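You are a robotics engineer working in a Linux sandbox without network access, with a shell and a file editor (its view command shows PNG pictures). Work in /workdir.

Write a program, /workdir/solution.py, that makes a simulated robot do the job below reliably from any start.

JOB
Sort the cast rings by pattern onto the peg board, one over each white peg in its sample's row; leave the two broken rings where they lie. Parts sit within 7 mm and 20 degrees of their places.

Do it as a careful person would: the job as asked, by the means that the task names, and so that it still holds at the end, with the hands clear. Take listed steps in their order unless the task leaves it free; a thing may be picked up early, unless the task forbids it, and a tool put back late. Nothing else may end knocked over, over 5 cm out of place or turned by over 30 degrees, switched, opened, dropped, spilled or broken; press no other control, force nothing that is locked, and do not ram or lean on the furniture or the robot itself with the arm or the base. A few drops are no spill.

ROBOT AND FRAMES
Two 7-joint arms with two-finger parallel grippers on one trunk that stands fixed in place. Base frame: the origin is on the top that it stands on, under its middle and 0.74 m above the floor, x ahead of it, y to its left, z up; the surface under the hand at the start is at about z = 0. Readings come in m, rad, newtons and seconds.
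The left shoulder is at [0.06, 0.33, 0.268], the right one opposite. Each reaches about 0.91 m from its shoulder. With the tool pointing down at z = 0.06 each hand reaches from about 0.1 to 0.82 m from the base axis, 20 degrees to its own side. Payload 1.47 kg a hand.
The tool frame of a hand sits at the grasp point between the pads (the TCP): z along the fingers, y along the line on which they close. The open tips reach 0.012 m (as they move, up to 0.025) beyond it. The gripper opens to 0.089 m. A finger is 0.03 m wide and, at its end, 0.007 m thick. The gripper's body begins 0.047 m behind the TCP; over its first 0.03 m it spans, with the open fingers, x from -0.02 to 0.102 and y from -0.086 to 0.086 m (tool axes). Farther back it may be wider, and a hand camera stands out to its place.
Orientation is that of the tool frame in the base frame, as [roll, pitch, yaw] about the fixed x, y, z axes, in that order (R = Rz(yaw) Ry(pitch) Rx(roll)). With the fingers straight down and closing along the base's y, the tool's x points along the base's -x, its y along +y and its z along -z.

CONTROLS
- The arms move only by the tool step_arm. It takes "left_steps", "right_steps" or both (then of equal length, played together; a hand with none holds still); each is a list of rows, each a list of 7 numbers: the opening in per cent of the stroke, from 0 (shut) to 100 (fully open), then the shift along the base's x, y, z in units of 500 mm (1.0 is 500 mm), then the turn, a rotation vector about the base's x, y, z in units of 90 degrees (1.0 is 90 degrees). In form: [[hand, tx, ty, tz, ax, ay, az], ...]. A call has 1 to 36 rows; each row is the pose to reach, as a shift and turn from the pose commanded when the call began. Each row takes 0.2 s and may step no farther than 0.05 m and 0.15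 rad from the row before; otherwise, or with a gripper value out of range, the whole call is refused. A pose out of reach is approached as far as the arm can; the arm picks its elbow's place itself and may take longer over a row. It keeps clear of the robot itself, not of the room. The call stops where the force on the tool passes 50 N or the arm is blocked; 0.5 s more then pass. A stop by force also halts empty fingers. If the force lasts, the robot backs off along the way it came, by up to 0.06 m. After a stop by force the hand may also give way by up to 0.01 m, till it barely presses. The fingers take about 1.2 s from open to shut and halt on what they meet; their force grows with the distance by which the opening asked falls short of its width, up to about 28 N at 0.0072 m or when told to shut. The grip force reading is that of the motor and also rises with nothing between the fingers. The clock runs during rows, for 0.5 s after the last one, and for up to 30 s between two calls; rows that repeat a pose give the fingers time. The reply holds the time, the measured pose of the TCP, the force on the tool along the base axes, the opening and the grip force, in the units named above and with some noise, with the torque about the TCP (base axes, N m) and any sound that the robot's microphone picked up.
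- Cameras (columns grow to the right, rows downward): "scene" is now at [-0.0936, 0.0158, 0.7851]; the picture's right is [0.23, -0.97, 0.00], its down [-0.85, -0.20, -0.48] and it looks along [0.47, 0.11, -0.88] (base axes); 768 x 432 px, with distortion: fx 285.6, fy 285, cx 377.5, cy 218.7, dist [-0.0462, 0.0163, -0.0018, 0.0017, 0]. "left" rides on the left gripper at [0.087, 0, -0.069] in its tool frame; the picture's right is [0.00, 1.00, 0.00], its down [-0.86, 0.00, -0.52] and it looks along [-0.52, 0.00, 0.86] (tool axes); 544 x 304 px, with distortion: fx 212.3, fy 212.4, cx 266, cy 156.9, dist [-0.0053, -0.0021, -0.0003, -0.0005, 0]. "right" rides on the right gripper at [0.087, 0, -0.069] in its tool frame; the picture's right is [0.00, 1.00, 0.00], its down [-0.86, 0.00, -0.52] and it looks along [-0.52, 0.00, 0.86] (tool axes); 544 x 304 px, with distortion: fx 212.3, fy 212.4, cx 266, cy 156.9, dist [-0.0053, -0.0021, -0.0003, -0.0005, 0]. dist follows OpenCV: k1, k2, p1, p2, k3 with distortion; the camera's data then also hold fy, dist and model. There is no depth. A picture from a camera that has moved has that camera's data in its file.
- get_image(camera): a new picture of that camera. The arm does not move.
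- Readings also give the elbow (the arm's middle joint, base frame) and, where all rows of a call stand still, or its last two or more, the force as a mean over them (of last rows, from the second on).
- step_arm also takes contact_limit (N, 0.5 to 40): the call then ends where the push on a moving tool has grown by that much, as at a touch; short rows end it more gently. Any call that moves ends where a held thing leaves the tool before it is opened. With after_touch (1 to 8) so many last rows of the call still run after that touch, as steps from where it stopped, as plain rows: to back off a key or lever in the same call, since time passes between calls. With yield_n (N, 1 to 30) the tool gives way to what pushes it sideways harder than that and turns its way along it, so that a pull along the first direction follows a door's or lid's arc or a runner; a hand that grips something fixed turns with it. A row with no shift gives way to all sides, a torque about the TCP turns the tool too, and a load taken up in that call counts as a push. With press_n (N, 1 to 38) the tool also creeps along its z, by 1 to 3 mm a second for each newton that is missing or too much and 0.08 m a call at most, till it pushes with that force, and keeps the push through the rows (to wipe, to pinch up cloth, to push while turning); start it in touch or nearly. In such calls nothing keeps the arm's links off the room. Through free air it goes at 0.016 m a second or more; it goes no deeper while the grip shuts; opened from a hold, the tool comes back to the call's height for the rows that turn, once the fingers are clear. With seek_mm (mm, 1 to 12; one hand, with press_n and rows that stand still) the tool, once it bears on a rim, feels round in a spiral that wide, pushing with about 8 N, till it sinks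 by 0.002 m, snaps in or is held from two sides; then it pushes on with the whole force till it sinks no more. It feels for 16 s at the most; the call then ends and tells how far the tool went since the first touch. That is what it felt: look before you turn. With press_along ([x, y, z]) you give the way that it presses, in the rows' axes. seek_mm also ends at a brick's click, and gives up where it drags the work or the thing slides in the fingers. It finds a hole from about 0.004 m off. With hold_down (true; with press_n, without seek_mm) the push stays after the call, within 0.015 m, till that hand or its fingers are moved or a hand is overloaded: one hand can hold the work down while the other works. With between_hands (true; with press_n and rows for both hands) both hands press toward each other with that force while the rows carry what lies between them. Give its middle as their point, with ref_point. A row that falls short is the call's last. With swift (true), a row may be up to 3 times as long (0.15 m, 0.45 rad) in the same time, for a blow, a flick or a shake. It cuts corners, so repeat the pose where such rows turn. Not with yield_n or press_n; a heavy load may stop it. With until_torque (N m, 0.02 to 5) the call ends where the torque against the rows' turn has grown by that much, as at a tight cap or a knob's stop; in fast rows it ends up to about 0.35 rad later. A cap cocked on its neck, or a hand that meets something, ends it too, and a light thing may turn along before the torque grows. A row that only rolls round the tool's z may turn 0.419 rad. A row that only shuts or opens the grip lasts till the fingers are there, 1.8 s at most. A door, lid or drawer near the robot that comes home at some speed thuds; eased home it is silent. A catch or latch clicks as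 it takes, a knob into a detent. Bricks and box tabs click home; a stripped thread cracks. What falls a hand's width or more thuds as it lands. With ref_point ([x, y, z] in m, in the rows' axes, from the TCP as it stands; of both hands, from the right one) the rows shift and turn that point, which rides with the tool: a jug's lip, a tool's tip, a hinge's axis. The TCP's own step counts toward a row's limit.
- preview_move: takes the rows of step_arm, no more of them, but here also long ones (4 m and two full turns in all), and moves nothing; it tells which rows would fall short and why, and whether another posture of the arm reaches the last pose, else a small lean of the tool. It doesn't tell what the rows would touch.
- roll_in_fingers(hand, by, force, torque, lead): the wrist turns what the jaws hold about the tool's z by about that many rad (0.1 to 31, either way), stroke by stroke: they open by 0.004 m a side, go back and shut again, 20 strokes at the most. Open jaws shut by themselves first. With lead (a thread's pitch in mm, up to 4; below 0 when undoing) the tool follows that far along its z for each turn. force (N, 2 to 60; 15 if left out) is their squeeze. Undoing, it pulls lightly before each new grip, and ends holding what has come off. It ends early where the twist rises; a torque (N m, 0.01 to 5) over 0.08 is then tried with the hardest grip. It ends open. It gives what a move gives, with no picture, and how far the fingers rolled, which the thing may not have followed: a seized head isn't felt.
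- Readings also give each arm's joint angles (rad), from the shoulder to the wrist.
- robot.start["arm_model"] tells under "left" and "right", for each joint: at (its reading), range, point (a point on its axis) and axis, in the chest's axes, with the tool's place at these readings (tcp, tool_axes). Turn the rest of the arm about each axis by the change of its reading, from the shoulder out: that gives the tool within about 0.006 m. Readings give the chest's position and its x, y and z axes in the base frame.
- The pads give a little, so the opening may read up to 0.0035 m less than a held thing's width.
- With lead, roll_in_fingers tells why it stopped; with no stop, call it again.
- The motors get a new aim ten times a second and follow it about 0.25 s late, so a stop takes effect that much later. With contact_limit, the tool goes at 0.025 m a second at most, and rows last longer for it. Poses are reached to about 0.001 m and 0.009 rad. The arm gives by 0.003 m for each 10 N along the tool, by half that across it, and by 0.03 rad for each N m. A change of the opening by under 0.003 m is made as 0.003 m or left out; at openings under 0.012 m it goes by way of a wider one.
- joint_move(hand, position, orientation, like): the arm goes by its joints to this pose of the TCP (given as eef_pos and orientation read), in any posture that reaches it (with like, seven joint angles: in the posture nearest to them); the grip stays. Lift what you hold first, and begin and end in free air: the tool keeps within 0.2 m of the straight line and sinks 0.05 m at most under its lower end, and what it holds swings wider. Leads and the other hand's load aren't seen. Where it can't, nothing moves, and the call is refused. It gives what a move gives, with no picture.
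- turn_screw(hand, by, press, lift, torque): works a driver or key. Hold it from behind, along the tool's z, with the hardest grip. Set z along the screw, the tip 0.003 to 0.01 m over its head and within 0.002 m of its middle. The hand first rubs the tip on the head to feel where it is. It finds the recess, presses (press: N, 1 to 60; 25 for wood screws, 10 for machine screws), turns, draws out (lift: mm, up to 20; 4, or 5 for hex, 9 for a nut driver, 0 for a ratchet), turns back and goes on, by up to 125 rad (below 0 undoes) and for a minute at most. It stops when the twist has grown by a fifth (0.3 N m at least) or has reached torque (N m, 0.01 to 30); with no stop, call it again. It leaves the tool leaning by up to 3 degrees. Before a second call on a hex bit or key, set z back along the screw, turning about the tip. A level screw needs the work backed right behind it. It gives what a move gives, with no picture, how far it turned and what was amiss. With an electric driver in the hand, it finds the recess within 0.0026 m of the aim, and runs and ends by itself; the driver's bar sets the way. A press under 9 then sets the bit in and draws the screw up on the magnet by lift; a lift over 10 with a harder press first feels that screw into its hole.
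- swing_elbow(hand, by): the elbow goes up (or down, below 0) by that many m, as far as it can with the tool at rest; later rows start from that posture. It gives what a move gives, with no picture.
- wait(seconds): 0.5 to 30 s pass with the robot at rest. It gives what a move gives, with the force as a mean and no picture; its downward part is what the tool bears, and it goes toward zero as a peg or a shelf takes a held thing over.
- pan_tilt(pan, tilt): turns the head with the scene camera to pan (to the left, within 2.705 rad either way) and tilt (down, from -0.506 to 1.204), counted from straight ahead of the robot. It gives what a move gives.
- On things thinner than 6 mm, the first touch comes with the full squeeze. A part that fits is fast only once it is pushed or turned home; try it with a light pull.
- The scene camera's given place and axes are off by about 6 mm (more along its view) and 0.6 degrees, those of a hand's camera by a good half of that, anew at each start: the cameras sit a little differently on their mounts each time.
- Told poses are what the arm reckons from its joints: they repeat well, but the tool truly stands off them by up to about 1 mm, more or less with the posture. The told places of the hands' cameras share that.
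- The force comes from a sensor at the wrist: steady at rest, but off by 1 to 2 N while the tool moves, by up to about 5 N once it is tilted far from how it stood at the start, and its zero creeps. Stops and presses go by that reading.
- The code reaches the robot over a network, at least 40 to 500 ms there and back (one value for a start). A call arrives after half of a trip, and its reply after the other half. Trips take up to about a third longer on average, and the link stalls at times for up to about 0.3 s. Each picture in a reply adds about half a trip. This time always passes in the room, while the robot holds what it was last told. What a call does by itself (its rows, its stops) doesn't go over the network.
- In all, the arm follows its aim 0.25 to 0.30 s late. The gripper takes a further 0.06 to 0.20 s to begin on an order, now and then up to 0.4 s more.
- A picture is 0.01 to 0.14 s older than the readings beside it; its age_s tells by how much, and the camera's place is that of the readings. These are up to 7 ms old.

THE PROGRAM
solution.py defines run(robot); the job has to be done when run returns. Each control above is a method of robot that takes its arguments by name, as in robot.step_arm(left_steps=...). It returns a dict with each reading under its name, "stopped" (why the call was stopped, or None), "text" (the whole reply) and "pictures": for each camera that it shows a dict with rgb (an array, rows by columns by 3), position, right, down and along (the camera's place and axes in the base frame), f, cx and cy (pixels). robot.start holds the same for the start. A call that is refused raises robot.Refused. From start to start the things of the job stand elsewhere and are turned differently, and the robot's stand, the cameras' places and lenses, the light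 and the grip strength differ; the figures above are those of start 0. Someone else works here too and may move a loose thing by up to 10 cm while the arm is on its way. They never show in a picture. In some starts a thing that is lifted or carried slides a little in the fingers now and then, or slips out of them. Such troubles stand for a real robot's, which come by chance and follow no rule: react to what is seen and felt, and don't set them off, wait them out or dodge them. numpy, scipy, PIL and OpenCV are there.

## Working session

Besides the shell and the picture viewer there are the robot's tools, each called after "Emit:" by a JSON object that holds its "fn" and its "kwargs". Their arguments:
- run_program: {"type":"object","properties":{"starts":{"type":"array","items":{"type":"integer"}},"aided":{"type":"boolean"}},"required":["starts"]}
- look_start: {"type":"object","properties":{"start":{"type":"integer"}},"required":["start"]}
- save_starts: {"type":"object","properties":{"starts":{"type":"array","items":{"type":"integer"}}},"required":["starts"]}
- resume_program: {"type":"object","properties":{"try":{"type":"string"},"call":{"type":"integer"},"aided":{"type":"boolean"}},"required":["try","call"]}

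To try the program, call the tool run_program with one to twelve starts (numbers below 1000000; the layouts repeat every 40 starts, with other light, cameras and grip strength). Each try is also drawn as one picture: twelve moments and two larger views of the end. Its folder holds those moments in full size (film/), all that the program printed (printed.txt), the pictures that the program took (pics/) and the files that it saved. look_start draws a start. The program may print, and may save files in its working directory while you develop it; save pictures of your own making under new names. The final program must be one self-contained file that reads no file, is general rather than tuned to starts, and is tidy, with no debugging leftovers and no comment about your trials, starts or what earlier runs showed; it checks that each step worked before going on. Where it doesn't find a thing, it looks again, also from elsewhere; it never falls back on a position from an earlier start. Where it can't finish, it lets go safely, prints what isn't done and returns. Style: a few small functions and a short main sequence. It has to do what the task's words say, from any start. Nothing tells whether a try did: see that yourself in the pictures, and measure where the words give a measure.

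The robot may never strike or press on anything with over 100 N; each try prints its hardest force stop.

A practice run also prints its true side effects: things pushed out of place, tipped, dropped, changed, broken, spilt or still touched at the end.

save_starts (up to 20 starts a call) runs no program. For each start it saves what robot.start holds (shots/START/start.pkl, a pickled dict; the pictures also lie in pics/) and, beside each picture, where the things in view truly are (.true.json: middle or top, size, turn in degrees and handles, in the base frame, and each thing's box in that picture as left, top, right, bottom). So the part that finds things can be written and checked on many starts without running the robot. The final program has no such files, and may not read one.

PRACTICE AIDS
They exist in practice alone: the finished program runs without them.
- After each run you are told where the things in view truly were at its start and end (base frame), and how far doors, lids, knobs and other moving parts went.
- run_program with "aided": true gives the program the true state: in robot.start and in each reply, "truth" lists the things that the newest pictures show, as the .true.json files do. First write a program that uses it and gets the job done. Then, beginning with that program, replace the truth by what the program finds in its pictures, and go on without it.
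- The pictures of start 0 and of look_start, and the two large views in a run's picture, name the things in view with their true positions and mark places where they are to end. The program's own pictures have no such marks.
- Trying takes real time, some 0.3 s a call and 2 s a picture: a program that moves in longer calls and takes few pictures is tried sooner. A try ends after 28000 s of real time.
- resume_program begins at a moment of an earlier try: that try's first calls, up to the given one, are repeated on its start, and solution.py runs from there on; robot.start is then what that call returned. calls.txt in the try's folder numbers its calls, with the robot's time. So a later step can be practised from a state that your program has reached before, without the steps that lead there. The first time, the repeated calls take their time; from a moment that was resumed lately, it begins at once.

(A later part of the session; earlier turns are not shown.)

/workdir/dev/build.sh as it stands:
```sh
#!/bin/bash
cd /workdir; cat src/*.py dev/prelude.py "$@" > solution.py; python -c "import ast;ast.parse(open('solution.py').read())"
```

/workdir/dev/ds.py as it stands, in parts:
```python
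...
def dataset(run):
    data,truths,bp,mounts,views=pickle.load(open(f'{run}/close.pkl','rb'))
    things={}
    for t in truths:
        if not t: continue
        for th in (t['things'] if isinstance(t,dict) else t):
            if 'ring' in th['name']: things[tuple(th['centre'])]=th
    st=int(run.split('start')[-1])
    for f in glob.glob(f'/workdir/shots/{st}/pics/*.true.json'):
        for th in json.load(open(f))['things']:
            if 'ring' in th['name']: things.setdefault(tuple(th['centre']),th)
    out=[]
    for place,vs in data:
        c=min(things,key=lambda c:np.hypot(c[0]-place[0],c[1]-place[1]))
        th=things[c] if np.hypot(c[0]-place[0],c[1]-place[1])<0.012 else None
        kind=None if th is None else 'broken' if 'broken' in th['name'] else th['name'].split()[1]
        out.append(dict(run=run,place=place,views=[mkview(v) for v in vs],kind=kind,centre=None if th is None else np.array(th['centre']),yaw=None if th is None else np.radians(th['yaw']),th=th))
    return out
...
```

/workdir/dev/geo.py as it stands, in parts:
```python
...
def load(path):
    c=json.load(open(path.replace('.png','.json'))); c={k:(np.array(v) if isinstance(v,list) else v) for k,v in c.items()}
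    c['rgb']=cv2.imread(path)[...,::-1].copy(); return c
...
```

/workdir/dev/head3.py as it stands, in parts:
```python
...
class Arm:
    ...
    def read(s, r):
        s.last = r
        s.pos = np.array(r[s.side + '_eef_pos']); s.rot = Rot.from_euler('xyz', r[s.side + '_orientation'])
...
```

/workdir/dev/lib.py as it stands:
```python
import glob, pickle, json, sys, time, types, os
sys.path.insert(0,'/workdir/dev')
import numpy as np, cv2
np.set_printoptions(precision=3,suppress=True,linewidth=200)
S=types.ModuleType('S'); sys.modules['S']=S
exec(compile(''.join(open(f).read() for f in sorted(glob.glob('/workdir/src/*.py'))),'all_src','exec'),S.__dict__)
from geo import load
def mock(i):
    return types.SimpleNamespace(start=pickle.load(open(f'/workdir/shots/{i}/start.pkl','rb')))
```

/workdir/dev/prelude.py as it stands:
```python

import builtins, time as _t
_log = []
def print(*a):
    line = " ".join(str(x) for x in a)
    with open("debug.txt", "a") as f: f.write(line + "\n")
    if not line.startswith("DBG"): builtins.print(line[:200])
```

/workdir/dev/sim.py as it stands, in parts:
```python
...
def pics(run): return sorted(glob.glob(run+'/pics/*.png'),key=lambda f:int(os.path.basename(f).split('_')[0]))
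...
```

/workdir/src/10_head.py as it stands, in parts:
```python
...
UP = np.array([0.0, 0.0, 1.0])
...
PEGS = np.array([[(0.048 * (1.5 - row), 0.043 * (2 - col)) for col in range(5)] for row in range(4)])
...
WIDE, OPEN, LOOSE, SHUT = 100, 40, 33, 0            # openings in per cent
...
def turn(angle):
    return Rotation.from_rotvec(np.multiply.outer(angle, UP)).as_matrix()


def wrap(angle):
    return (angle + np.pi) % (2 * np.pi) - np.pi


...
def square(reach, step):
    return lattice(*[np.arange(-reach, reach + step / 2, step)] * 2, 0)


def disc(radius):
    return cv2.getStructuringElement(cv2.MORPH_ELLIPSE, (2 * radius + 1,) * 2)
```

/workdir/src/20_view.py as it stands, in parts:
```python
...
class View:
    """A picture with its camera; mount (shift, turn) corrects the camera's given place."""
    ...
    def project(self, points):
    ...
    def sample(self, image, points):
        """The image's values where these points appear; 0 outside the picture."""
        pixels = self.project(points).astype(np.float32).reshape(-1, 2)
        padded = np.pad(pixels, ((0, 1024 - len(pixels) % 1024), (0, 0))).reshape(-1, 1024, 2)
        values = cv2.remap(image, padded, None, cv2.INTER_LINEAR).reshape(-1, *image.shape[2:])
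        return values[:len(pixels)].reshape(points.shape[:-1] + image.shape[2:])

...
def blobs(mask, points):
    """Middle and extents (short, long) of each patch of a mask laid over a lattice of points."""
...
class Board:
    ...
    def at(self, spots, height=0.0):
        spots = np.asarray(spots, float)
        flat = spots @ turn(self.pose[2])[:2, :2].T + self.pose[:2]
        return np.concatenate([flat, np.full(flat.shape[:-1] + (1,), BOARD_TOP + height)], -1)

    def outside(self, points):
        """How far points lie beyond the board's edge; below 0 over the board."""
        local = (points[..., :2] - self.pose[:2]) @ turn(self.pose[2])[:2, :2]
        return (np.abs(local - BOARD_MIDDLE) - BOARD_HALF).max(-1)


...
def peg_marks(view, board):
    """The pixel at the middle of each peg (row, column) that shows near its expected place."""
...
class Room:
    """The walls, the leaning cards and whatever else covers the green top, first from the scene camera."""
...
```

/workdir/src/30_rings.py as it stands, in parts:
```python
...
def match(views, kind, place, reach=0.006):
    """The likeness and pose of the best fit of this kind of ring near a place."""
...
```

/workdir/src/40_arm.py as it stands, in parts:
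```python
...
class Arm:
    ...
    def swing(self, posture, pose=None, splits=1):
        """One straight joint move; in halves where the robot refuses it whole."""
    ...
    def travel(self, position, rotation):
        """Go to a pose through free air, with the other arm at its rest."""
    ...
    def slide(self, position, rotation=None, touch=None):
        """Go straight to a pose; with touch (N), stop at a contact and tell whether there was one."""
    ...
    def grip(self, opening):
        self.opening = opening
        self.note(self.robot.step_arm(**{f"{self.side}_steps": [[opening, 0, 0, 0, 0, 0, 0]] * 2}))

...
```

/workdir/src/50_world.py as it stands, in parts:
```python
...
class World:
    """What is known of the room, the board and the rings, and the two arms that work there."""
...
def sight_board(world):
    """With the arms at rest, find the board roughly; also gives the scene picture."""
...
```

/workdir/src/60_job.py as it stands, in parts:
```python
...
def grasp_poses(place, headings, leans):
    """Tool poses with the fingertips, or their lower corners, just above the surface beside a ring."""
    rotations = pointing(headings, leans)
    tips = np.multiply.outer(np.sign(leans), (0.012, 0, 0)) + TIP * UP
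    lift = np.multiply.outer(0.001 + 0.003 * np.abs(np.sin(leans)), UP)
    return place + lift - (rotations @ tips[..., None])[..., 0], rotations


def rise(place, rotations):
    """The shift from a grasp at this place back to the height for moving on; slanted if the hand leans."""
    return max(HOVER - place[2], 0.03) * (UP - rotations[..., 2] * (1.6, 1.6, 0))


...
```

```bash
cd /workdir; for s in 4 6; do echo == $s; grep -v -E "DBG (seated|sweep|walls|put|card)" runs/019_start$s/debug.txt | awk '/DBG take/{f=1} f' | uniq | cut -c1-190 | head -60 | tail -$([ $s = 4 ] && echo 32 || echo 1); done; echo; grep -v -E "DBG (seated|sweep|walls|put|card)" runs/019_start6/debug.txt | uniq | cut -c1-190 | grep -n -B4 -A5 -E "Looking"
```

```text
== 4
DBG take left band [0.3299 0.2266 0.    ] 0 0.0 40 score 0.97 [-0.325 -0.832]
DBG held (0, 0) 0.55 [ 0.2327 -0.6677  0.      0.2653] peg [ 0.4961 -0.5115  0.    ] w 0.0229
DBG stop stopped in row 12 (left hand): the force on the tool changed by as much as was asked; the  [0.3529 0.0328 0.0404] 0.0229
DBG take left band [0.0782 0.2063 0.    ] -234 0.55 40 score 0.87 [-0.5724 -0.3099]
DBG posture off [ 0.925  0.037 -0.157  2.482 -0.218  1.143 -0.251] [ 0.7662  0.0402  0.      2.4774 -0.2231  1.148  -0.2498]
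DBG identify [0.27 0.21 0.  ] band 0.96 signet 0.18 [0.2697 0.2109 0.     9.135 ]
DBG take left band [0.3942 0.3534 0.    ] 0 0.0 40 score 0.96 [ 0.132 -0.165]
DBG held (0, 1) 0.03 [-1.1747 -2.9059  0.     -6.8735] peg [ 0.2004 -0.4403  0.    ] w 0.0229
DBG take left band [0.4291 0.2999 0.    ] 45 0.0 40 score 0.92 [0.4537 0.3014]
DBG held (0, 2) 0.4 [1.8544 1.0353 0.     3.99  ] peg [-0.0373 -0.3346  0.    ] w 0.0231
DBG take left band [0.1427 0.3971 0.    ] 101 0.55 40 score 0.92 [-1.0099  0.    ]
DBG identify [0.3  0.36 0.  ] band 0.96 signet 0.12 [ 0.3005  0.3598  0.     11.2781]
DBG take left band [0.2697 0.2109 0.    ] 0 0.0 40 score 0.94 [ 0.    -0.568]
DBG held (0, 3) 0.53 [-0.4202 -0.4533  0.      1.7539] peg [ 0.2101 -0.5079  0.    ] w 0.0229
DBG take left band [0.3005 0.3598 0.    ] 180 0.0 40 score 0.95 [-0.211  -0.0967]
DBG held (0, 4) 0.72 [ 1.8176 -0.1681  0.      0.6706] peg [-1.0607 -1.2266  0.    ] w 0.0229
DBG take left signet [0.2878 0.2913 0.    ] -178 0.2 40 score 0.92 [-0.3356 -0.7353]
DBG stop stopped in row 3 (left hand): the held thing left the tool; the commanded pose is now the  [0.2913 0.2974 0.0762] 0.0
Looking again: stopped in row 3 (left hand): the held thing left the tool; the commanded pose is now the measured one.
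DBG scene board [ 0.2803 -0.0526  0.0009]
DBG board [ 0.2803 -0.052  -0.001 ] mount [] misfit 0.13298030598448918 [10, 10, 8, 12, 11, 10]
DBG identify [0.2883 0.2991 0.    ] signet 0.94 band 0.12 [0.2897 0.3011 0.     4.3887]
DBG take right signet [ 0.1542 -0.3095  0.    ] 57 0.55 100 score 0.73 [0.5456 0.1974]
Looking again: the fingers missed the ring 0.004.
Looking again: the hand fell short.
band: 5 of 5 rings on their pegs
signet: 0 of 5 rings on their pegs - not done
ribbed: 0 of 5 rings on their pegs - not done
oval: 0 of 5 rings on their pegs - not done
== 6
oval: 0 of 5 rings on their pegs - not done

43-DBG posture off [ 0.878 -0.007 -0.246  2.562 -0.007  0.583 -0.147] [ 0.6298 -0.0046  0.      2.5557  0.      0.5905 -0.1568]
44-DBG held (0, 2) 0.78 [ 0.5618 -0.3325  0.      1.6677] peg [-0.0048 -1.2815  0.    ] w 0.0231
45-DBG take left band [0.1487 0.06   0.    ] 225 0.0 40 score 0.96 [-0.0929  0.375 ]
46-DBG stop stopped in row 16 (left hand): the force on the tool changed by as much as was asked; the  [0.1491 0.0601 0.0264] 0.0227
47:Looking again: the peg is not where it was.
48-DBG scene board [ 0.3298 -0.1026  0.0011]
49-DBG board [ 0.33   -0.1022  0.0011] mount [] misfit 0.26856282048478874 [10, 10, 8, 12, 15, 15]
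50-DBG identify [0.1487 0.06   0.    ] band 0.97 signet 0.39 [0.1479 0.0605 0.     0.8487]
51-DBG take left band [0.4798 0.2109 0.    ] 0 0.0 40 score 0.96 [ 0.535  -0.0857]
52-DBG held (0, 3) 0.57 [-2.8588 -0.853   0.     -0.4633] peg [-0.418  -0.3059  0.    ] w 0.0227
--
77-DBG stop stopped in row 12 (left hand): the force on the tool changed by as much as was asked; the  [ 0.3065 -0.0594  0.0407] 0.0224
78-DBG take right ribbed [ 0.3781 -0.3011  0.    ] 180 0.0 40 score 0.94 [ 0.     -0.2349]
79-DBG held (2, 3) 0.48 [ 0.4305 -0.0824  0.     -5.5589] peg [-0.9337 -0.8386  0.    ] w 0.0224
80-DBG take right ribbed [ 0.1467 -0.3865  0.    ] -223 0.55 40 score 0.82 [-0.7     0.0751]
81:Looking again: the fingers missed the ring 0.0.
82:Looking again: the hand fell short.
83-band: 4 of 5 rings on their pegs - not done
84-signet: 5 of 5 rings on their pegs
85-ribbed: 4 of 5 rings on their pegs - not done
86-oval: 0 of 5 rings on their pegs - not done
```

```bash
cd /workdir && for s in 9 14; do echo == $s; grep -v -E "DBG (seated|sweep|walls|put|card|scene board|board|posture|held)" runs/019_start$s/debug.txt | uniq | cut -c1-150 | grep -B2 -A2 -E "Looking" | head -$([ $s = 9 ] && echo 14 || echo 50); done; grep identify runs/019_start9/debug.txt | grep oval | head -6; grep identify runs/019_start14/debug.txt | head -28 | awk '$8<0.88 || $7<0.88' | cut -c1-120
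```

```text
== 9
DBG stop stopped in row 12 (right hand): the force on the tool changed by as much as was asked; the [ 0.2081 -0.0957  0.0402] 0.0241
DBG take left oval [0.1795 0.3325 0.    ] 31 0.55 40 score 0.51 [-0.207  0.211]
Looking again: the ring is no longer where it was.
DBG identify [0.1781 0.3313 0.    ] oval 0.89 broken 0.27 [0.1797 0.3322 0.     4.8922]
DBG take right oval [ 0.1203 -0.0908  0.    ] 180 0.0 40 score 0.89 [-0.2501 -0.5927]
DBG stop stopped in row 11 (right hand): the force on the tool changed by as much as was asked; the [ 0.2073 -0.0535  0.0485] 0.0241
DBG take left oval [0.1797 0.3322 0.    ] 31 0.55 40 score 0.46 [-0.3276  1.1324]
Looking again: the ring is no longer where it was.
DBG identify [0.1783 0.3312 0.    ] oval 0.91 broken 0.28 [0.1796 0.3324 0.     4.8798]
DBG take left oval [0.1796 0.3324 0.    ] 32 0.55 40 score 0.42 [0.418  0.6249]
Looking again: the ring is no longer where it was.
DBG identify [0.1781 0.3298 0.    ] oval 0.87 broken 0.26 [0.1796 0.3324 0.     4.8628]
DBG take left oval [0.1796 0.3324 0.    ] 33 0.55 40 score 0.5 [-0.3129  0.1382]
Looking again: the ring is no longer where it was.
== 14
DBG take right signet [ 0.3232 -0.3056  0.    ] 180 0.0 40 score 0.93 [ 0.1996 -0.7751]
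DBG take right signet [ 0.1682 -0.3332  0.    ] 358 0.55 40 score 0.4 [ 0.3925 -0.7   ]
Looking again: the ring is no longer where it was.
DBG identify [ 0.1723 -0.3286  0.    ] signet 0.88 ribbed 0.19 [ 0.1681 -0.3331  0.     -0.236 ]
DBG take left signet [0.0696 0.092  0.    ] -158 0.0 40 score 0.92 [-0.522 -0.312]
--
DBG take right oval [ 0.3644 -0.1942  0.    ] -7 0.2 40 score 0.79 [0.2102 0.325 ]
DBG stop stopped in row 7 (right hand): the force on the tool changed by as much as was asked; the  [ 0.3702 -0.1944  0.0309] 0.0348
Looking again: something is under the fingers.
DBG identify [ 0.36   -0.1961  0.    ] oval 0.96 broken 0.31 [ 0.3642 -0.1944  0.      3.0891]
DBG take left oval [0.194  0.3059 0.    ] 11 0.55 40 score 0.27 [0.0824 0.6647]
Looking again: the ring is no longer where it was.
DBG identify [0.1948 0.306  0.    ] oval 0.92 broken 0.39 [0.194  0.3058 0.     4.7857]
DBG take right oval [ 0.301  -0.2103  0.    ] 180 0.0 40 score 0.93 [-0.489   0.5423]
DBG stop stopped in row 16 (right hand): the force on the tool changed by as much as was asked; the [ 0.301  -0.2104  0.026 ] 0.024
Looking again: the peg is not where it was.
DBG identify [ 0.301  -0.2103  0.    ] oval 0.93 broken 0.34 [ 0.301  -0.2102  0.      4.4947]
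DBG take right signet [ 0.1681 -0.3331  0.    ] 362 0.55 40 score 0.44 [ 0.6176 -0.4457]
Looking again: the ring is no longer where it was.
DBG identify [ 0.1723 -0.328   0.    ] signet 0.88 ribbed 0.22 [ 0.1683 -0.3332  0.     -0.2579]
DBG take right oval [ 0.3642 -0.1944  0.    ] 7 -0.2 40 score 0.8 [0.0929 0.2437]
DBG stop stopped in row 7 (right hand): the force on the tool changed by as much as was asked; the  [ 0.3572 -0.1948  0.0308] 0.0352
Looking again: something is under the fingers.
DBG identify [ 0.3596 -0.1961  0.    ] oval 0.96 broken 0.31 [ 0.3644 -0.1943  0.      3.109 ]
DBG take left oval [0.194  0.3058 0.    ] 11 0.55 40 score 0.26 [ 0.     -0.1104]
Looking again: the ring is no longer where it was.
DBG identify [0.1947 0.3059 0.    ] oval 0.92 broken 0.34 [0.194  0.3057 0.     4.7625]
DBG take right oval [ 0.301  -0.2102  0.    ] 180 0.0 40 score 0.93 [0.64   0.0576]
Looking again: the peg is not where it was.
DBG identify [ 0.301  -0.2102  0.    ] oval 0.92 broken 0.33 [ 0.301  -0.2106  0.      4.4894]
DBG take right signet [ 0.1683 -0.3332  0.    ] 358 0.55 40 score 0.43 [ 0.3367 -0.3367]
Looking again: the ring is no longer where it was.
DBG identify [ 0.1723 -0.3279  0.    ] signet 0.89 ribbed 0.2 [ 0.1684 -0.3331  0.     -0.2326]
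DBG take right oval [ 0.3644 -0.1943  0.    ] 6 -0.2 40 score 0.83 [-0.1382 -0.1533]
DBG stop stopped in row 7 (right hand): the force on the tool changed by as much as was asked; the  [ 0.3582 -0.1949  0.0308] 0.0352
Looking again: something is under the fingers.
DBG identify [ 0.3594 -0.1958  0.    ] oval 0.97 ribbed 0.31 [ 0.3643 -0.1944  0.      3.0945]
DBG take left oval [0.194  0.3057 0.    ] 12 0.55 40 score 0.25 [-0.1577  0.3933]
Looking again: the ring is no longer where it was.
DBG identify [0.1948 0.306  0.    ] oval 0.91 broken 0.33 [0.1939 0.3056 0.     4.7743]
DBG take right oval [ 0.301  -0.2106  0.    ] -181 0.0 40 score 0.93 [0.7   0.165]
--
DBG identify [ 0.33 -0.24  0.  ] oval 0.96 broken 0.3 [ 0.3305 -0.241   0.      4.4598]
DBG take right oval [ 0.3305 -0.241   0.    ] 180 0.0 40 score 0.93 [-0.2573  0.4643]
Looking again: the peg is not where it was.
DBG identify [ 0.3305 -0.241   0.    ] oval 0.96 broken 0.31 [ 0.3313 -0.2416  0.      4.4427]
DBG take right oval [ 0.3313 -0.2416  0.    ] 180 0.0 40 score 0.93 [-0.5114  0.3356]
DBG stop stopped in row 16 (right hand): the force on the tool changed by as much as was asked; the [ 0.3313 -0.2415  0.0262] 0.024
Looking again: the peg is not where it was.
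DBG identify [ 0.3313 -0.2416  0.    ] oval 0.96 broken 0.3 [ 0.3324 -0.2418  0.      4.4245]
DBG identify [ 0.1383 -0.1599  0.    ] oval 0.92 ribbed 0.22 [ 0.1421 -0.1613  0.      3.7084]
DBG identify [ 0.3012 -0.329   0.    ] oval 0.91 broken 0.28 [ 0.3001 -0.3273  0.      3.6448]
DBG identify [ 0.3793 -0.2112  0.    ] oval 0.95 broken 0.31 [ 0.3796 -0.2117  0.      2.7916]
DBG identify [0.314  0.1989 0.    ] oval 0.93 broken 0.23 [0.3148 0.1968 0.     5.2381]
DBG identify [0.178  0.3317 0.    ] oval 0.88 ribbed 0.27 [0.1795 0.3325 0.     4.8995]
DBG identify [ 0.12 -0.09  0.  ] oval 0.95 broken 0.36 [ 0.1203 -0.0908  0.      2.9363]
```

```bash
cd /workdir && cat > dev/f.py <<'E'
# find pictures whose TCP is near (x,y): args run x y [maxz]
from sim import *
def near(run,x,y,r=0.07,zmax=0.1):
    out=[]
    for f in pics(run):
        if 'scene' in f: continue
        j=json.load(open(f[:-4]+'.json')); A=np.array([j['right'],j['down'],j['along']]); R=A.T@S.CAMERA_AXES
        tcp=np.array(j['position'])-R@S.CAMERA
        if np.hypot(tcp[0]-x,tcp[1]-y)<r and tcp[2]<zmax: out.append((f,tcp))
    return out
if __name__=='__main__':
    for f,t in near('runs/'+sys.argv[1],*map(float,sys.argv[2:])): print(f,t)
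E
python dev/f.py 019_start9 0.2 0.33 0.06 0.085 | head -3; python dev/f.py 019_start14 0.2 -0.333 0.05 0.085 | head -3;  python dev/f.py 019_start14 0.22 0.3 0.04 0.085| head -3; python dev/f.py 019_start14 0.21 -0.05 0.15 0.085| tail -3; python dev/f.py 019_start6 0.4 -0.17 0.06 0.085| head; python dev/f.py 019_start14 0.364 -0.194 0.03 0.085| head -3
```

```text
runs/019_start9/pics/157_left.png [0.226 0.345 0.06 ]
runs/019_start9/pics/633_left.png [0.206 0.301 0.077]
runs/019_start9/pics/676_left.png [0.207 0.301 0.078]
runs/019_start14/pics/114_right.png [ 0.22  -0.307  0.069]
runs/019_start14/pics/383_right.png [ 0.209 -0.345  0.077]
runs/019_start14/pics/696_right.png [ 0.21  -0.342  0.077]
runs/019_start14/pics/175_left.png [0.209 0.304 0.069]
runs/019_start14/pics/637_left.png [0.205 0.264 0.078]
runs/019_start14/pics/743_left.png [0.205 0.264 0.078]
runs/019_start14/pics/1170_right.png [ 0.184 -0.074  0.073]
runs/019_start14/pics/1203_right.png [ 0.184 -0.074  0.073]
runs/019_start14/pics/1268_right.png [ 0.229 -0.124  0.073]
runs/019_start6/pics/108_right.png [ 0.351 -0.17   0.08 ]
runs/019_start6/pics/113_right.png [ 0.383 -0.224  0.081]
runs/019_start6/pics/296_left.png [ 0.369 -0.149  0.074]
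runs/019_start6/pics/334_left.png [ 0.426 -0.168  0.073]
runs/019_start6/pics/366_right.png [ 0.38  -0.209  0.073]
runs/019_start14/pics/118_right.png [ 0.373 -0.216  0.052]
runs/019_start14/pics/135_right.png [ 0.379 -0.19   0.051]
runs/019_start14/pics/612_right.png [ 0.357 -0.193  0.076]
```

```bash
cd /workdir && python - <<'E'
import cv2,numpy as np
fs=['9/pics/633_left','14/pics/383_right','14/pics/637_left','14/pics/1203_right','14/pics/1268_right','6/pics/334_left']
ims=[cv2.imread(f'runs/019_start{f}.png') for f in fs]
cv2.imwrite('/tmp/m.png',np.vstack([np.hstack(ims[:3]),np.hstack(ims[3:])]))
E
```

```text
(no output)
```

View /tmp/m.png

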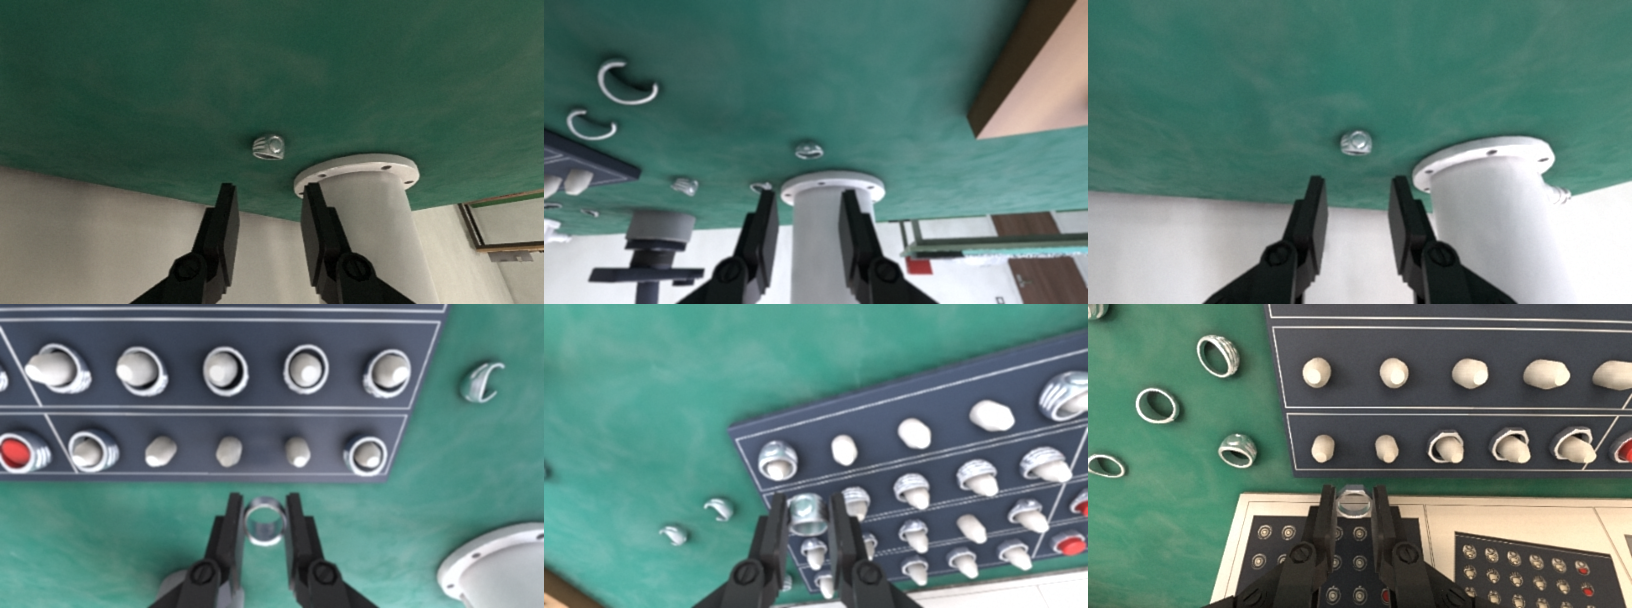

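```bash
cd /workdir && cat >> dev/sim.py <<'E'
def calib(run):
    log=open(run+'/debug.txt').read(); ms=re.findall(r'DBG board \[(.*?)\] mount \[(.*?)\]',log)
    B=S.Board(np.mean([np.array(m[0].split(),float) for m in ms[:2]],0)); mount={'left':np.array(ms[0][1].split(),float)/1000,'right':np.array(ms[1][1].split(),float)/1000}
    return B,lambda f:S.View(load(f),mount['left' if 'left' in f else 'right'])
E
cat > dev/b.py <<'E'
from sim import *
out=[]
for run,f,pegs in (('runs/019_start14','1203_right',[(3,1),(3,2),(3,3)]),('runs/019_start14','1268_right',[(3,1),(3,2),(3,3)]),('runs/019_start6','334_left',[(0,2),(0,3),(0,4)])):
    B,V=calib(run); v=V(f'{run}/pics/{f}.png'); print(S.peg_marks(v,B).keys()); row=[]
    for peg in pegs:
        points=S.square(0.024,0.0004)+B.at(S.PEGS[peg],0.0085); patch=v.sample(v.rgb[...,0],points); dark,light=np.percentile(patch,(25,95))
        solid=cv2.morphologyEx((patch>dark+0.3*(light-dark)).astype(np.uint8),cv2.MORPH_OPEN,S.disc(9))
        print(peg,dark,light,[((m-points[60,60])[:2]*1000,s*1000) for m,s in S.blobs(solid,points)])
        row+=[patch,solid*255]
    out.append(np.hstack(row))
cv2.imwrite('/tmp/m.png',cv2.resize(np.vstack(out).astype(np.uint8),None,fx=1.5,fy=1.5))
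E
python dev/b.py
```

```text
dict_keys([(2, 0), (2, 1), (2, 2), (2, 3), (2, 4), (3, 1), (3, 2), (3, 4)])
(3, 1) 72.0 186.0009765625 [(array([-0.386,  1.657]), array([15.391, 24.724]))]
(3, 2) 73.0 172.71875 [(array([-16.514, -19.01 ]), array([ 9.2, 11.6])), (array([0.133, 1.168]), array([15.426, 21.866]))]
(3, 3) 84.6044921875 164.4296875 [(array([-9.32 , -5.566]), array([31.2, 41.2]))]
dict_keys([(3, 1), (3, 2), (3, 3)])
(3, 1) 74.0 254.7412109375 [(array([1.409, 0.743]), array([15.33 , 30.073]))]
(3, 2) 75.40625 254.6630859375 [(array([1.153, 0.699]), array([15.343, 25.133]))]
(3, 3) 71.484375 254.5283203125 [(array([0.859, 0.929]), array([15.2, 22.4]))]
dict_keys([(0, 1), (0, 2), (0, 3), (0, 4), (1, 1), (1, 2), (1, 3), (1, 4)])
(0, 2) 54.3515625 231.5625 [(array([-1.252,  0.004]), array([17.097, 26.331]))]
(0, 3) 53.3310546875 214.9296875 [(array([-0.208, -0.025]), array([15.021, 21.925]))]
(0, 4) 57.75 221.2353515625 [(array([-0.1 , -0.01]), array([15.146, 21.549]))]
```

View /tmp/m.png

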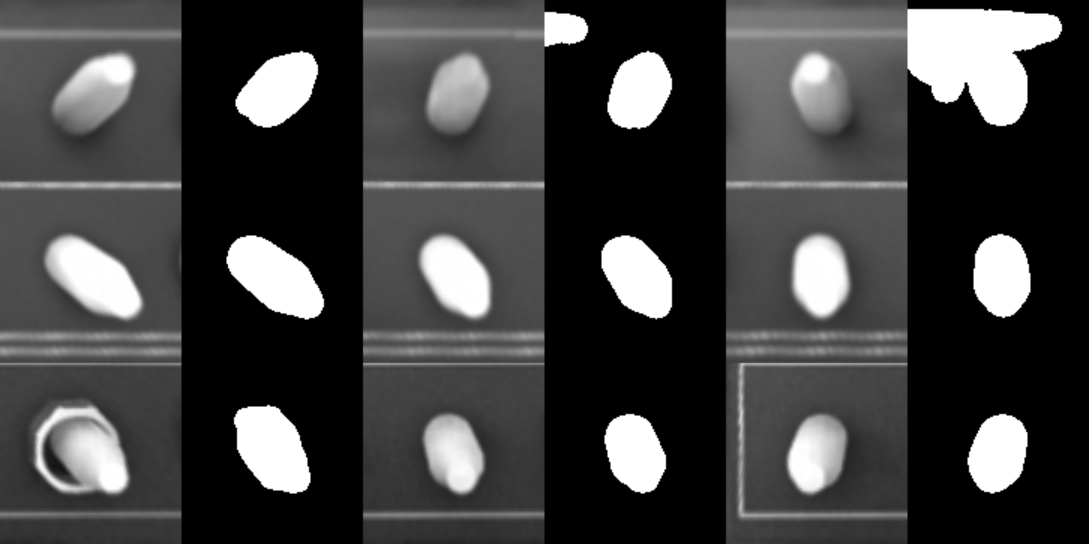

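```bash
cd /workdir && cat > dev/b.py <<'E'
from sim import *
run='runs/019_start6'; B,V=calib(run); v=V(f'{run}/pics/296_left.png'); print(S.peg_marks(v,B).keys())
E
python dev/b.py; cat > dev/exp.py <<'E'

def run(robot):
    np.set_printoptions(precision=4, suppress=True, linewidth=200)
    world = World(robot)
    for arm in world.arms:
        arm.grip(OPEN)
        arm.swing(arm.rest_posture, arm.rest)
    rough, scene = sight_board(world)
    world.board, world.room = rough, Room([View(robot.start["pictures"]["scene"], hand=False), scene], rough)
    for arm, place, heading in ((world.arms[0], np.array([0.25, 0.36, 0]), 0.0), (world.arms[1], np.array([0.22, -0.28, 0]), 0.0)):
      for lean in (0, 0.2, 0.55, -0.55):
        out = []
        p, R = grasp_poses(place, heading + (np.pi if lean < 0 else 0), lean)
        arm.travel(p + rise(place, R), R)
        for opening in (40, 26):
            arm.grip(opening)
            arm.slide(p + 0.004 * UP)
            robot.wait(seconds=0.5)
            fs = []
            for dz in (0.001, 0, -0.001, -0.002, -0.003, -0.004):
                arm.slide(p + dz * UP)
                r = robot.wait(seconds=0.5)
                fs.append((round((r[arm.side + "_eef_pos"][2] - p[2]) * 1000, 1), round(r[arm.side + "_wrist_force"][2], 1)))
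                if abs(fs[-1][1] - fs[0][1]) > 6: break
            print(arm.side, lean, opening, [tuple(map(float, f)) for f in fs])
            arm.slide(p + 0.004 * UP)
        arm.slide(p + rise(place, R))
        arm.grip(OPEN)
E
dev/build.sh dev/exp.py; python - <<'E'
import json,glob
for f in glob.glob('/workdir/shots/1/pics/*scene.true.json'):
    print([tuple(t['centre'][:2]) for t in json.load(open(f))['things']])
E
```

```text
dict_keys([(0, 1), (0, 2), (1, 0), (1, 1), (1, 2), (2, 0)])
[(0.363, 0.388), (0.17, 0.376), (0.242, 0.14), (0.46, 0.244), (0.514, 0.301), (0.195, 0.145), (0.456, -0.375), (0.361, -0.355), (0.581, -0.234), (0.298, 0.271), (0.336, 0.188), (0.404, -0.217), (0.465, 0.186), (0.265, -0.331), (0.423, -0.286), (0.211, -0.239)]
```

```bash
cd /workdir && grep identify runs/014_start1/debug.txt | head -22 | sed 's/.*\[\(.*\)\]$/\1/' | awk '{printf "(%.2f %.2f) ",$1,$2}'
```

```text
(0.21 -0.24) (0.26 -0.33) (0.31 -0.26) (0.36 -0.35) (0.35 -0.21) (0.37 -0.27) (0.45 -0.38) (0.42 -0.29) (0.40 -0.22) (0.49 -0.22) (0.58 -0.23) (0.46 0.19) (0.51 0.30) (0.46 0.25) (0.40 0.19) (0.43 0.30) (0.33 0.19) (0.36 0.39) (0.30 0.27) (0.17 0.38) (0.24 0.14) (0.20 0.15) 
```

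```bash
cd /workdir && sed -i 's/np.array(\[0.25, 0.36, 0\])/np.array([0.29, 0.34, 0])/; s/np.array(\[0.22, -0.28, 0\])/np.array([0.2, -0.12, 0])/' dev/exp.py && dev/build.sh dev/exp.py
```

```text
(no output)
```

Emit:
{"fn": "run_program", "kwargs": {"starts": [1]}}

```text
start 1: the program crashed; ended at 119 s after 103 calls; force stops 0; side effects: none; picture: runs/020_start1/film.png
truly, at the start (base frame, m): cast band ring middle [0.363, 0.388, 0.003], turned 84.0 degrees; cast band ring middle [0.17, 0.376, 0.003], turned 98.0 degrees; cast band ring middle [0.242, 0.14, 0.003], turned -118.0 degrees; cast band ring middle [0.46, 0.244, 0.003], turned -18.0 degrees; cast band ring middle [0.514, 0.301, 0.003], turned -104.0 degrees; cast signet ring middle [0.195, 0.145, 0.003], turned -136.0 degrees; cast signet ring middle [0.456, -0.375, 0.003], turned 53.0 degrees; cast signet ring middle [0.361, -0.355, 0.003], turned -33.0 degrees; cast signet ring middle [0.581, -0.234, 0.003], turned -46.0 degrees; cast signet ring middle [0.298, 0.271, 0.003], turned -103.0 degrees; cast ribbed ring middle [0.336, 0.188, 0.004], turned 23.0 degrees; cast ribbed ring middle [0.404, -0.217, 0.004], turned 111.0 degrees; cast ribbed ring middle [0.465, 0.186, 0.004], turned -137.0 degrees; cast ribbed ring middle [0.265, -0.331, 0.004], turned -149.0 degrees; cast ribbed ring middle [0.423, -0.286, 0.004], turned -34.0 degrees; cast oval ring middle [0.211, -0.239, 0.006], turned -105.0 degrees
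truly, at the end (base frame, m): cast band ring middle [0.363, 0.388, 0.003], turned 84.0 degrees; cast band ring middle [0.17, 0.376, 0.003], turned 98.0 degrees; cast band ring middle [0.242, 0.14, 0.003], turned -118.0 degrees; cast band ring middle [0.46, 0.244, 0.003], turned -18.0 degrees; cast band ring middle [0.514, 0.301, 0.003], turned -104.0 degrees; cast signet ring middle [0.195, 0.145, 0.003], turned -136.0 degrees; cast signet ring middle [0.456, -0.375, 0.003], turned 53.0 degrees; cast signet ring middle [0.361, -0.355, 0.003], turned -33.0 degrees; cast signet ring middle [0.581, -0.234, 0.003], turned -46.0 degrees; cast signet ring middle [0.298, 0.271, 0.003], turned -103.0 degrees; cast ribbed ring middle [0.336, 0.188, 0.004], turned 23.0 degrees; cast ribbed ring middle [0.404, -0.217, 0.004], turned 111.0 degrees; cast ribbed ring middle [0.465, 0.186, 0.004], turned -137.0 degrees; cast ribbed ring middle [0.265, -0.331, 0.004], turned -149.0 degrees; cast ribbed ring middle [0.423, -0.286, 0.004], turned -34.0 degrees; cast oval ring middle [0.211, -0.239, 0.006], turned -105.0 degrees
left 0 40 [(0.7, 0.2), (-0.2, 0.0), (-1.1, 0.2), (-1.5, 2.3), (-1.5, 3.9), (-1.5, 7.2)]
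left 0 26 [(1.3, 0.2), (0.3, 0.1), (-0.8, 0.6), (-0.8, 3.8), (-0.9, 7.2)]
left 0.2 40 [(0.8, 0.4), (-0.4, 0.6), (-1.3, 0.3), (-1.5, 3.0), (-1.5, 7.2)]
left 0.2 26 [(1.0, 0.4), (0.1, 0.5), (-0.6, 1.2), (-0.6, 4.0), (-0.7, 7.5)]
left 0.55 40 [(0.7, 0.8), (0.0, 0.8), (-1.2, 0.7), (-1.5, 3.4), (-1.6, 4.6), (-1.6, 8.2)]
left 0.55 26 [(0.9, 0.7), (-0.1, 0.6), (-0.7, 2.3), (-0.8, 4.4), (-0.8, 7.9)]
Traceback (most recent call last):
  File "solution.py", line 1083, in run
    arm.travel(p + rise(place, R), R)
    ~~~~~~~~~~^^^^^^^^^^^^^^^^^^^^^^^
  File "solution.py", line 583, in travel
    raise NoWay("there is no clear way")
<run_path>.NoWay: there is no clear way
```

```bash
cd /workdir && cat > dev/b.py <<'E'
from sim import *
run='runs/019_start14'; B,V=calib(run); print(B.pose, B.outside(np.array([0.3644,-0.1942,0])))
ims=[]
for f in ('612_right','118_right'):
    v=V(f'{run}/pics/{f}.png'); im=np.ascontiguousarray(v.rgb.astype(np.uint8)[...,::-1]); im=cv2.resize(im,None,fx=1.5,fy=1.5)
    c=S.BOARD_MIDDLE+S.BOARD_HALF*np.array([(1,1),(1,-1),(-1,-1),(-1,1),(1,1)])
    pts=np.vstack([np.linspace(a,b,60) for a,b in zip(c,c[1:])])
    for p in v.project(B.at(pts))*1.5+0.25: cv2.circle(im,tuple(p.round().astype(int)),1,(0,0,255),-1)
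    ims.append(im)
cv2.imwrite('/tmp/m.png',np.hstack(ims))
E
python dev/b.py; grep -n "oval \[ 0.364" runs/019_start14/debug.txt | head -3; grep -n -i "force on the tool" runs/019_start14/calls.txt | head -3; sed -n 1,3p runs/019_start14/calls.txt | cut -c1-200
```

```text
[ 0.28  -0.053 -0.001] 0.02981577956403092
148:DBG take right oval [ 0.3644 -0.1942  0.    ] -7 0.2 40 score 0.79 [0.2102 0.325 ]
180:DBG take right oval [ 0.3642 -0.1944  0.    ] 7 -0.2 40 score 0.8 [0.0929 0.2437]
211:DBG take right oval [ 0.3644 -0.1943  0.    ] 6 -0.2 40 score 0.83 [-0.1382 -0.1533]
1 1.9 s step_arm
2 8.2 s joint_move
3 10.2 s step_arm
```

View /tmp/m.png

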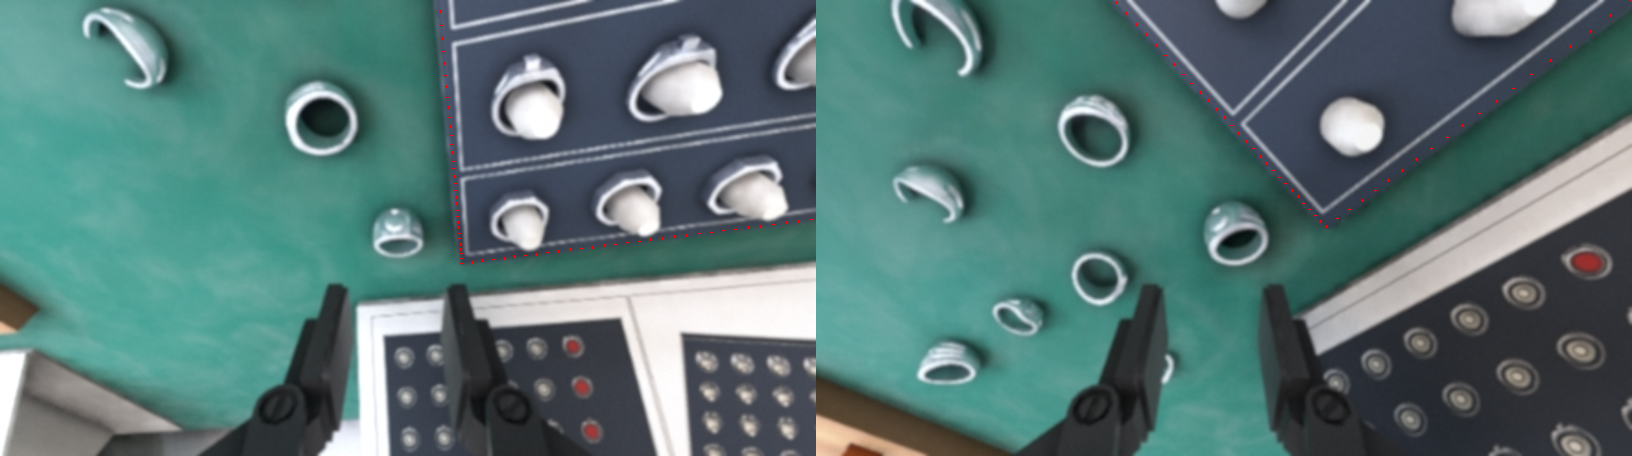

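```bash
cd /workdir && cat > dev/b.py <<'E'
from sim import *
run='runs/019_start14'; B,V=calib(run)
ims=[]
for f in ('118_right',):
    v=V(f'{run}/pics/{f}.png'); j=v.picture; A=np.array([j['right'],j['down'],j['along']]); R=A.T@S.CAMERA_AXES; tcp=j['position']-R@S.CAMERA
    for x in (0.015,0.011,0.008):
        ys=np.arange(-0.06,0.06,0.0002); zs=np.arange(0.03,-0.04,-0.0002)
        P=np.stack(np.broadcast_arrays(x,ys[None],zs[:,None]),-1)
        im=np.clip(v.sample(v.rgb,P@R.T+tcp)*2.5,0,255).astype(np.uint8)[...,::-1].copy()
        for k in range(0,600,50): im[::4,k]=(0,0,255)
        for k in range(0,350,50): im[k,::4]=(0,0,255)
        ims.append(im)
cv2.imwrite('/tmp/m.png',np.hstack(ims[:2]))
E
python dev/b.py
```

```text
(no output)
```

View /tmp/m.png

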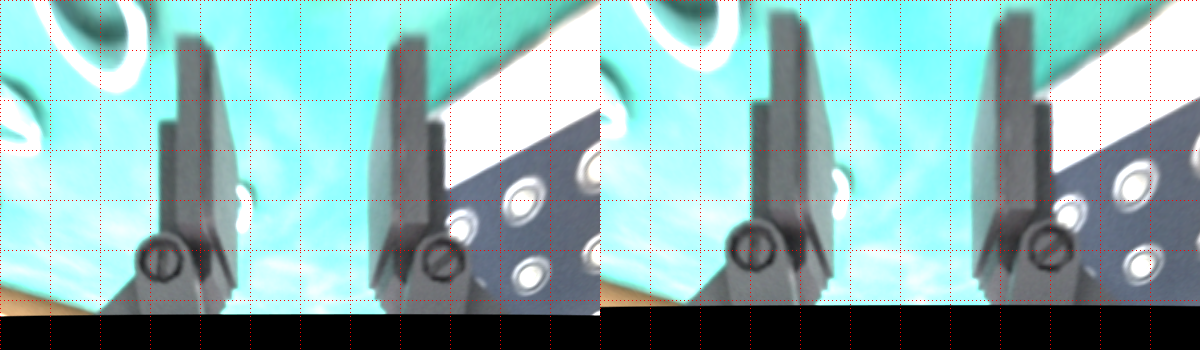

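```bash
cd /workdir && grep -B1 -A3 "held (2, 0)" runs/019_start6/debug.txt | cut -c1-170; grep "identify.*ribbed 0\.[89]" runs/019_start6/debug.txt | cut -c1-120; echo; grep -B1 -A3 "held (2, 4)" runs/019_start9/debug.txt | cut -c1-170;  grep "identify.*ribbed 0\.[89]" runs/019_start9/debug.txt | cut -c1-120; grep -A3 "take right ribbed \[ 0.10" runs/019_start14/debug.txt | cut -c1-150
```

```text
DBG take left ribbed [0.2946 0.1316 0.    ] 180 0.0 40 score 0.95 [-0.1681 -0.1081]
DBG held (2, 0) 0.44 [-2.3076 -1.19    0.      0.4633] peg [-1.2541 -1.4187  0.    ] w 0.0224
DBG stop stopped in row 10 (left hand): the force on the tool changed by as much as was asked; the  [ 0.3059 -0.0176  0.0525] 0.0224
DBG put [ 1.2579  0.0825 12.5   ]
DBG seated (2, 0) 1.0
DBG identify [ 0.1445 -0.3877  0.    ] ribbed 0.93 signet 0.02 [ 0.1468 -0.3864  0.      3.5899]
DBG identify [ 0.1468 -0.3864  0.    ] ribbed 0.93 signet 0.03 [ 0.1467 -0.3865  0.      3.5796]
DBG identify [ 0.3467 -0.2496  0.    ] ribbed 0.94 broken 0.13 [ 0.3484 -0.2515  0.      2.0617]
DBG identify [ 0.3784 -0.303   0.    ] ribbed 0.94 broken 0.13 [ 0.3781 -0.3011  0.      5.5177]
DBG identify [0.3968 0.1276 0.    ] ribbed 0.94 signet 0.06 [0.3979 0.1301 0.     4.0282]
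DBG identify [0.2971 0.1327 0.    ] ribbed 0.96 band 0.14 [0.2946 0.1316 0.     0.4562]

DBG take right ribbed [ 0.3222 -0.2134  0.    ] 180 0.0 40 score 0.92 [-0.0857 -0.6143]
DBG held (2, 4) 0.39 [-1.3077  0.7824  0.     11.0647] peg [-0.7499 -2.2208  0.    ] w 0.0224
DBG put [0.1134 0.3222 0.5   ]
DBG seated (2, 4) 1.0
DBG take right ribbed [ 0.3387 -0.2708  0.    ] 0 0.0 40 score 0.69 [-0.4148 -0.7751]
DBG identify [ 0.1687 -0.3699  0.    ] ribbed 0.92 signet 0.1 [ 0.1694 -0.3708  0.      2.9056]
DBG identify [ 0.3207 -0.2066  0.    ] ribbed 0.93 signet 0.11 [ 0.3222 -0.2134  0.      2.4269]
DBG identify [ 0.3399 -0.269   0.    ] ribbed 0.91 signet 0.09 [ 0.3387 -0.2708  0.      5.7   ]
DBG identify [0.2641 0.1834 0.    ] ribbed 0.91 signet 0.13 [0.2652 0.1849 0.     4.5   ]
DBG identify [0.1437 0.1099 0.    ] ribbed 0.93 broken 0.16 [0.1406 0.1143 0.     0.8122]
DBG identify [ 0.33 -0.36  0.  ] ribbed 0.9 broken 0.13 [ 0.3288 -0.3605  0.      3.3786]
DBG identify [ 0.36 -0.33  0.  ] ribbed 0.94 band 0.13 [ 0.3595 -0.3313  0.      3.401 ]
```

```bash
cd /workdir && cat > dev/heads.py <<'E'
from sim import *
import collections
err=collections.defaultdict(list)
for run in sorted(glob.glob('runs/01[3-9]_start*')+glob.glob('runs/0[2-9]*_start*')):
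    if not os.path.exists(run+'/debug.txt'): continue
    if len(sys.argv)>1 and run[5:8]<sys.argv[1]: continue
    st=int(run.split('start')[-1])%40; log=open(run+'/debug.txt').read()
    if 'DBG take' not in log: continue
    th={tuple(t['centre']):t for f in glob.glob(f'/workdir/shots/{st}/pics/*.true.json') for t in json.load(open(f))['things']}
    last={}
    for m in re.finditer(r'DBG identify \[.*?\] (\w+) (0\.\d+) .*\[(.*?)\]',log[:log.index('DBG take')]):
        p=np.array(m.group(3).split(),float)
        for c,t in th.items():
            if np.hypot(c[0]-p[0],c[1]-p[1])<0.006: last[c]=(t,p,m.group(1))
    for c,(t,p,k) in last.items():
        kind=t['name'].split()[1]; e=np.degrees(S.wrap(p[3]-np.radians(t['yaw'])))
        if kind=='band': e=(e+22.5)%45-22.5 if 0 else e
        err[kind].append(e)
        if abs(e)>8 and kind in S.KINDS or k!=kind: print(run,c,kind,k,round(e))
for k,e in err.items(): print(k,len(e),np.round(np.percentile(np.abs(e),(50,90,100)),1))
E
python dev/heads.py
```

```text
runs/014_start3 (0.151, -0.285, 0.004) ribbed signet 0
runs/014_start3 (0.345, -0.264, 0.004) ribbed ribbed 15
runs/014_start3 (0.282, 0.383, 0.003) band band 45
runs/014_start3 (0.173, 0.042, 0.004) ribbed ribbed 8
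runs/014_start4 (0.101, -0.195, 0.004) ribbed ribbed 9
runs/014_start4 (0.235, 0.188, 0.004) ribbed ribbed -9
runs/014_start7 (0.172, -0.335, 0.004) ribbed signet 11
runs/014_start7 (0.352, -0.257, 0.004) ribbed ribbed 14
runs/019_start4 (0.101, -0.195, 0.004) ribbed ribbed 10
runs/019_start9 (0.322, -0.213, 0.004) ribbed ribbed 11
oval 17 [1.4 3.4 4.4]
ribbed 63 [ 2.5  8.5 15. ]
signet 65 [1.1 3.2 6. ]
band 62 [ 0.6  1.7 45.2]
```

```bash
cd /workdir && cat > dev/data.py <<'E'
# collect identify view pairs with the true pose
from sim import *
def collect(kinds):
    out=[]
    for run in sorted(glob.glob('runs/01[349]_start*')+glob.glob('runs/0[2-9]*_start*')):
        if not os.path.exists(run+'/debug.txt'): continue
        st=int(run.split('start')[-1])%40; log=open(run+'/debug.txt').read()
        if 'DBG take' not in log: continue
        B,V=calib(run)
        th={tuple(t['centre']):t for f in glob.glob(f'/workdir/shots/{st}/pics/*.true.json') for t in json.load(open(f))['things']}
        cams=[]
        for f in pics(run)[4:90]:
            if 'scene' in f: continue
            j=json.load(open(f[:-4]+'.json')); A=np.array([j['right'],j['down'],j['along']]); cams.append((f,np.array(j['position']),A.T@S.CAMERA_AXES))
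        for c,t in th.items():
            kind=t['name'].split()[1]
            if kind not in kinds: continue
            p=np.array([*c[:2],0.006])
            for (f,a,R),(g,b,Q) in zip(cams,cams[1:]):
                u,v=(p-a)@R,(p-b)@Q
                if np.allclose(R,Q,atol=0.03) and abs(u[1]/u[2]+0.37)<0.08 and abs(v[1]/v[2]-0.37)<0.08 and 0.1<u[2]<0.2 and min(abs(u[0]/u[2]-s) for s in (-0.2,-0.5,-0.15))<0.07:
                    out.append((run,kind,np.array([*c[:2],0,np.radians(t['yaw'])]),[V(f),V(g)])); break
    return out
E
cat > dev/b.py <<'E'
from data import *
D=collect(['ribbed']); print(len(D)); res=[]
for run,kind,pose,views in D:
    s,p=S.match(views,kind,pose[:3]); res.append(np.degrees(S.wrap(p[3]-pose[3])))
res=np.array(res); print(res.round())
ims=[]
for i in list(np.argsort(-np.abs(res))[:6])+list(np.argsort(np.abs(res))[:2]):
    run,kind,pose,views=D[i]; P=S.square(0.022,0.0002)@S.turn(-pose[3])+pose[:3]+0.006*S.UP
    im=np.vstack([v.sample(v.rgb,P) for v in views]).astype(np.uint8)[...,::-1].copy(); cv2.putText(im,str(round(res[i])),(5,20),0,0.7,(0,0,255),2); ims.append(im)
cv2.imwrite('/tmp/m.png',np.hstack(ims))
E
python dev/b.py
```

```text
62
[-3.  2. -8. -0. -4.  1.  8. -3.  6.  6.  3.  8. -6.  2. -6.  0.  1. -2.  6. -5.  3. -1.  3.  1. -1. 10. 16. -1. -2. -3. -6.  7. -0. 10. -1. -4.  3. -1. -5. -1. 14. -1.  3.  2.  1.  4. -4.  0.  2.
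 -3. -6. 10. -1. -1. -2.  2.  2.  1. 11.  1.  5.  2.]
```

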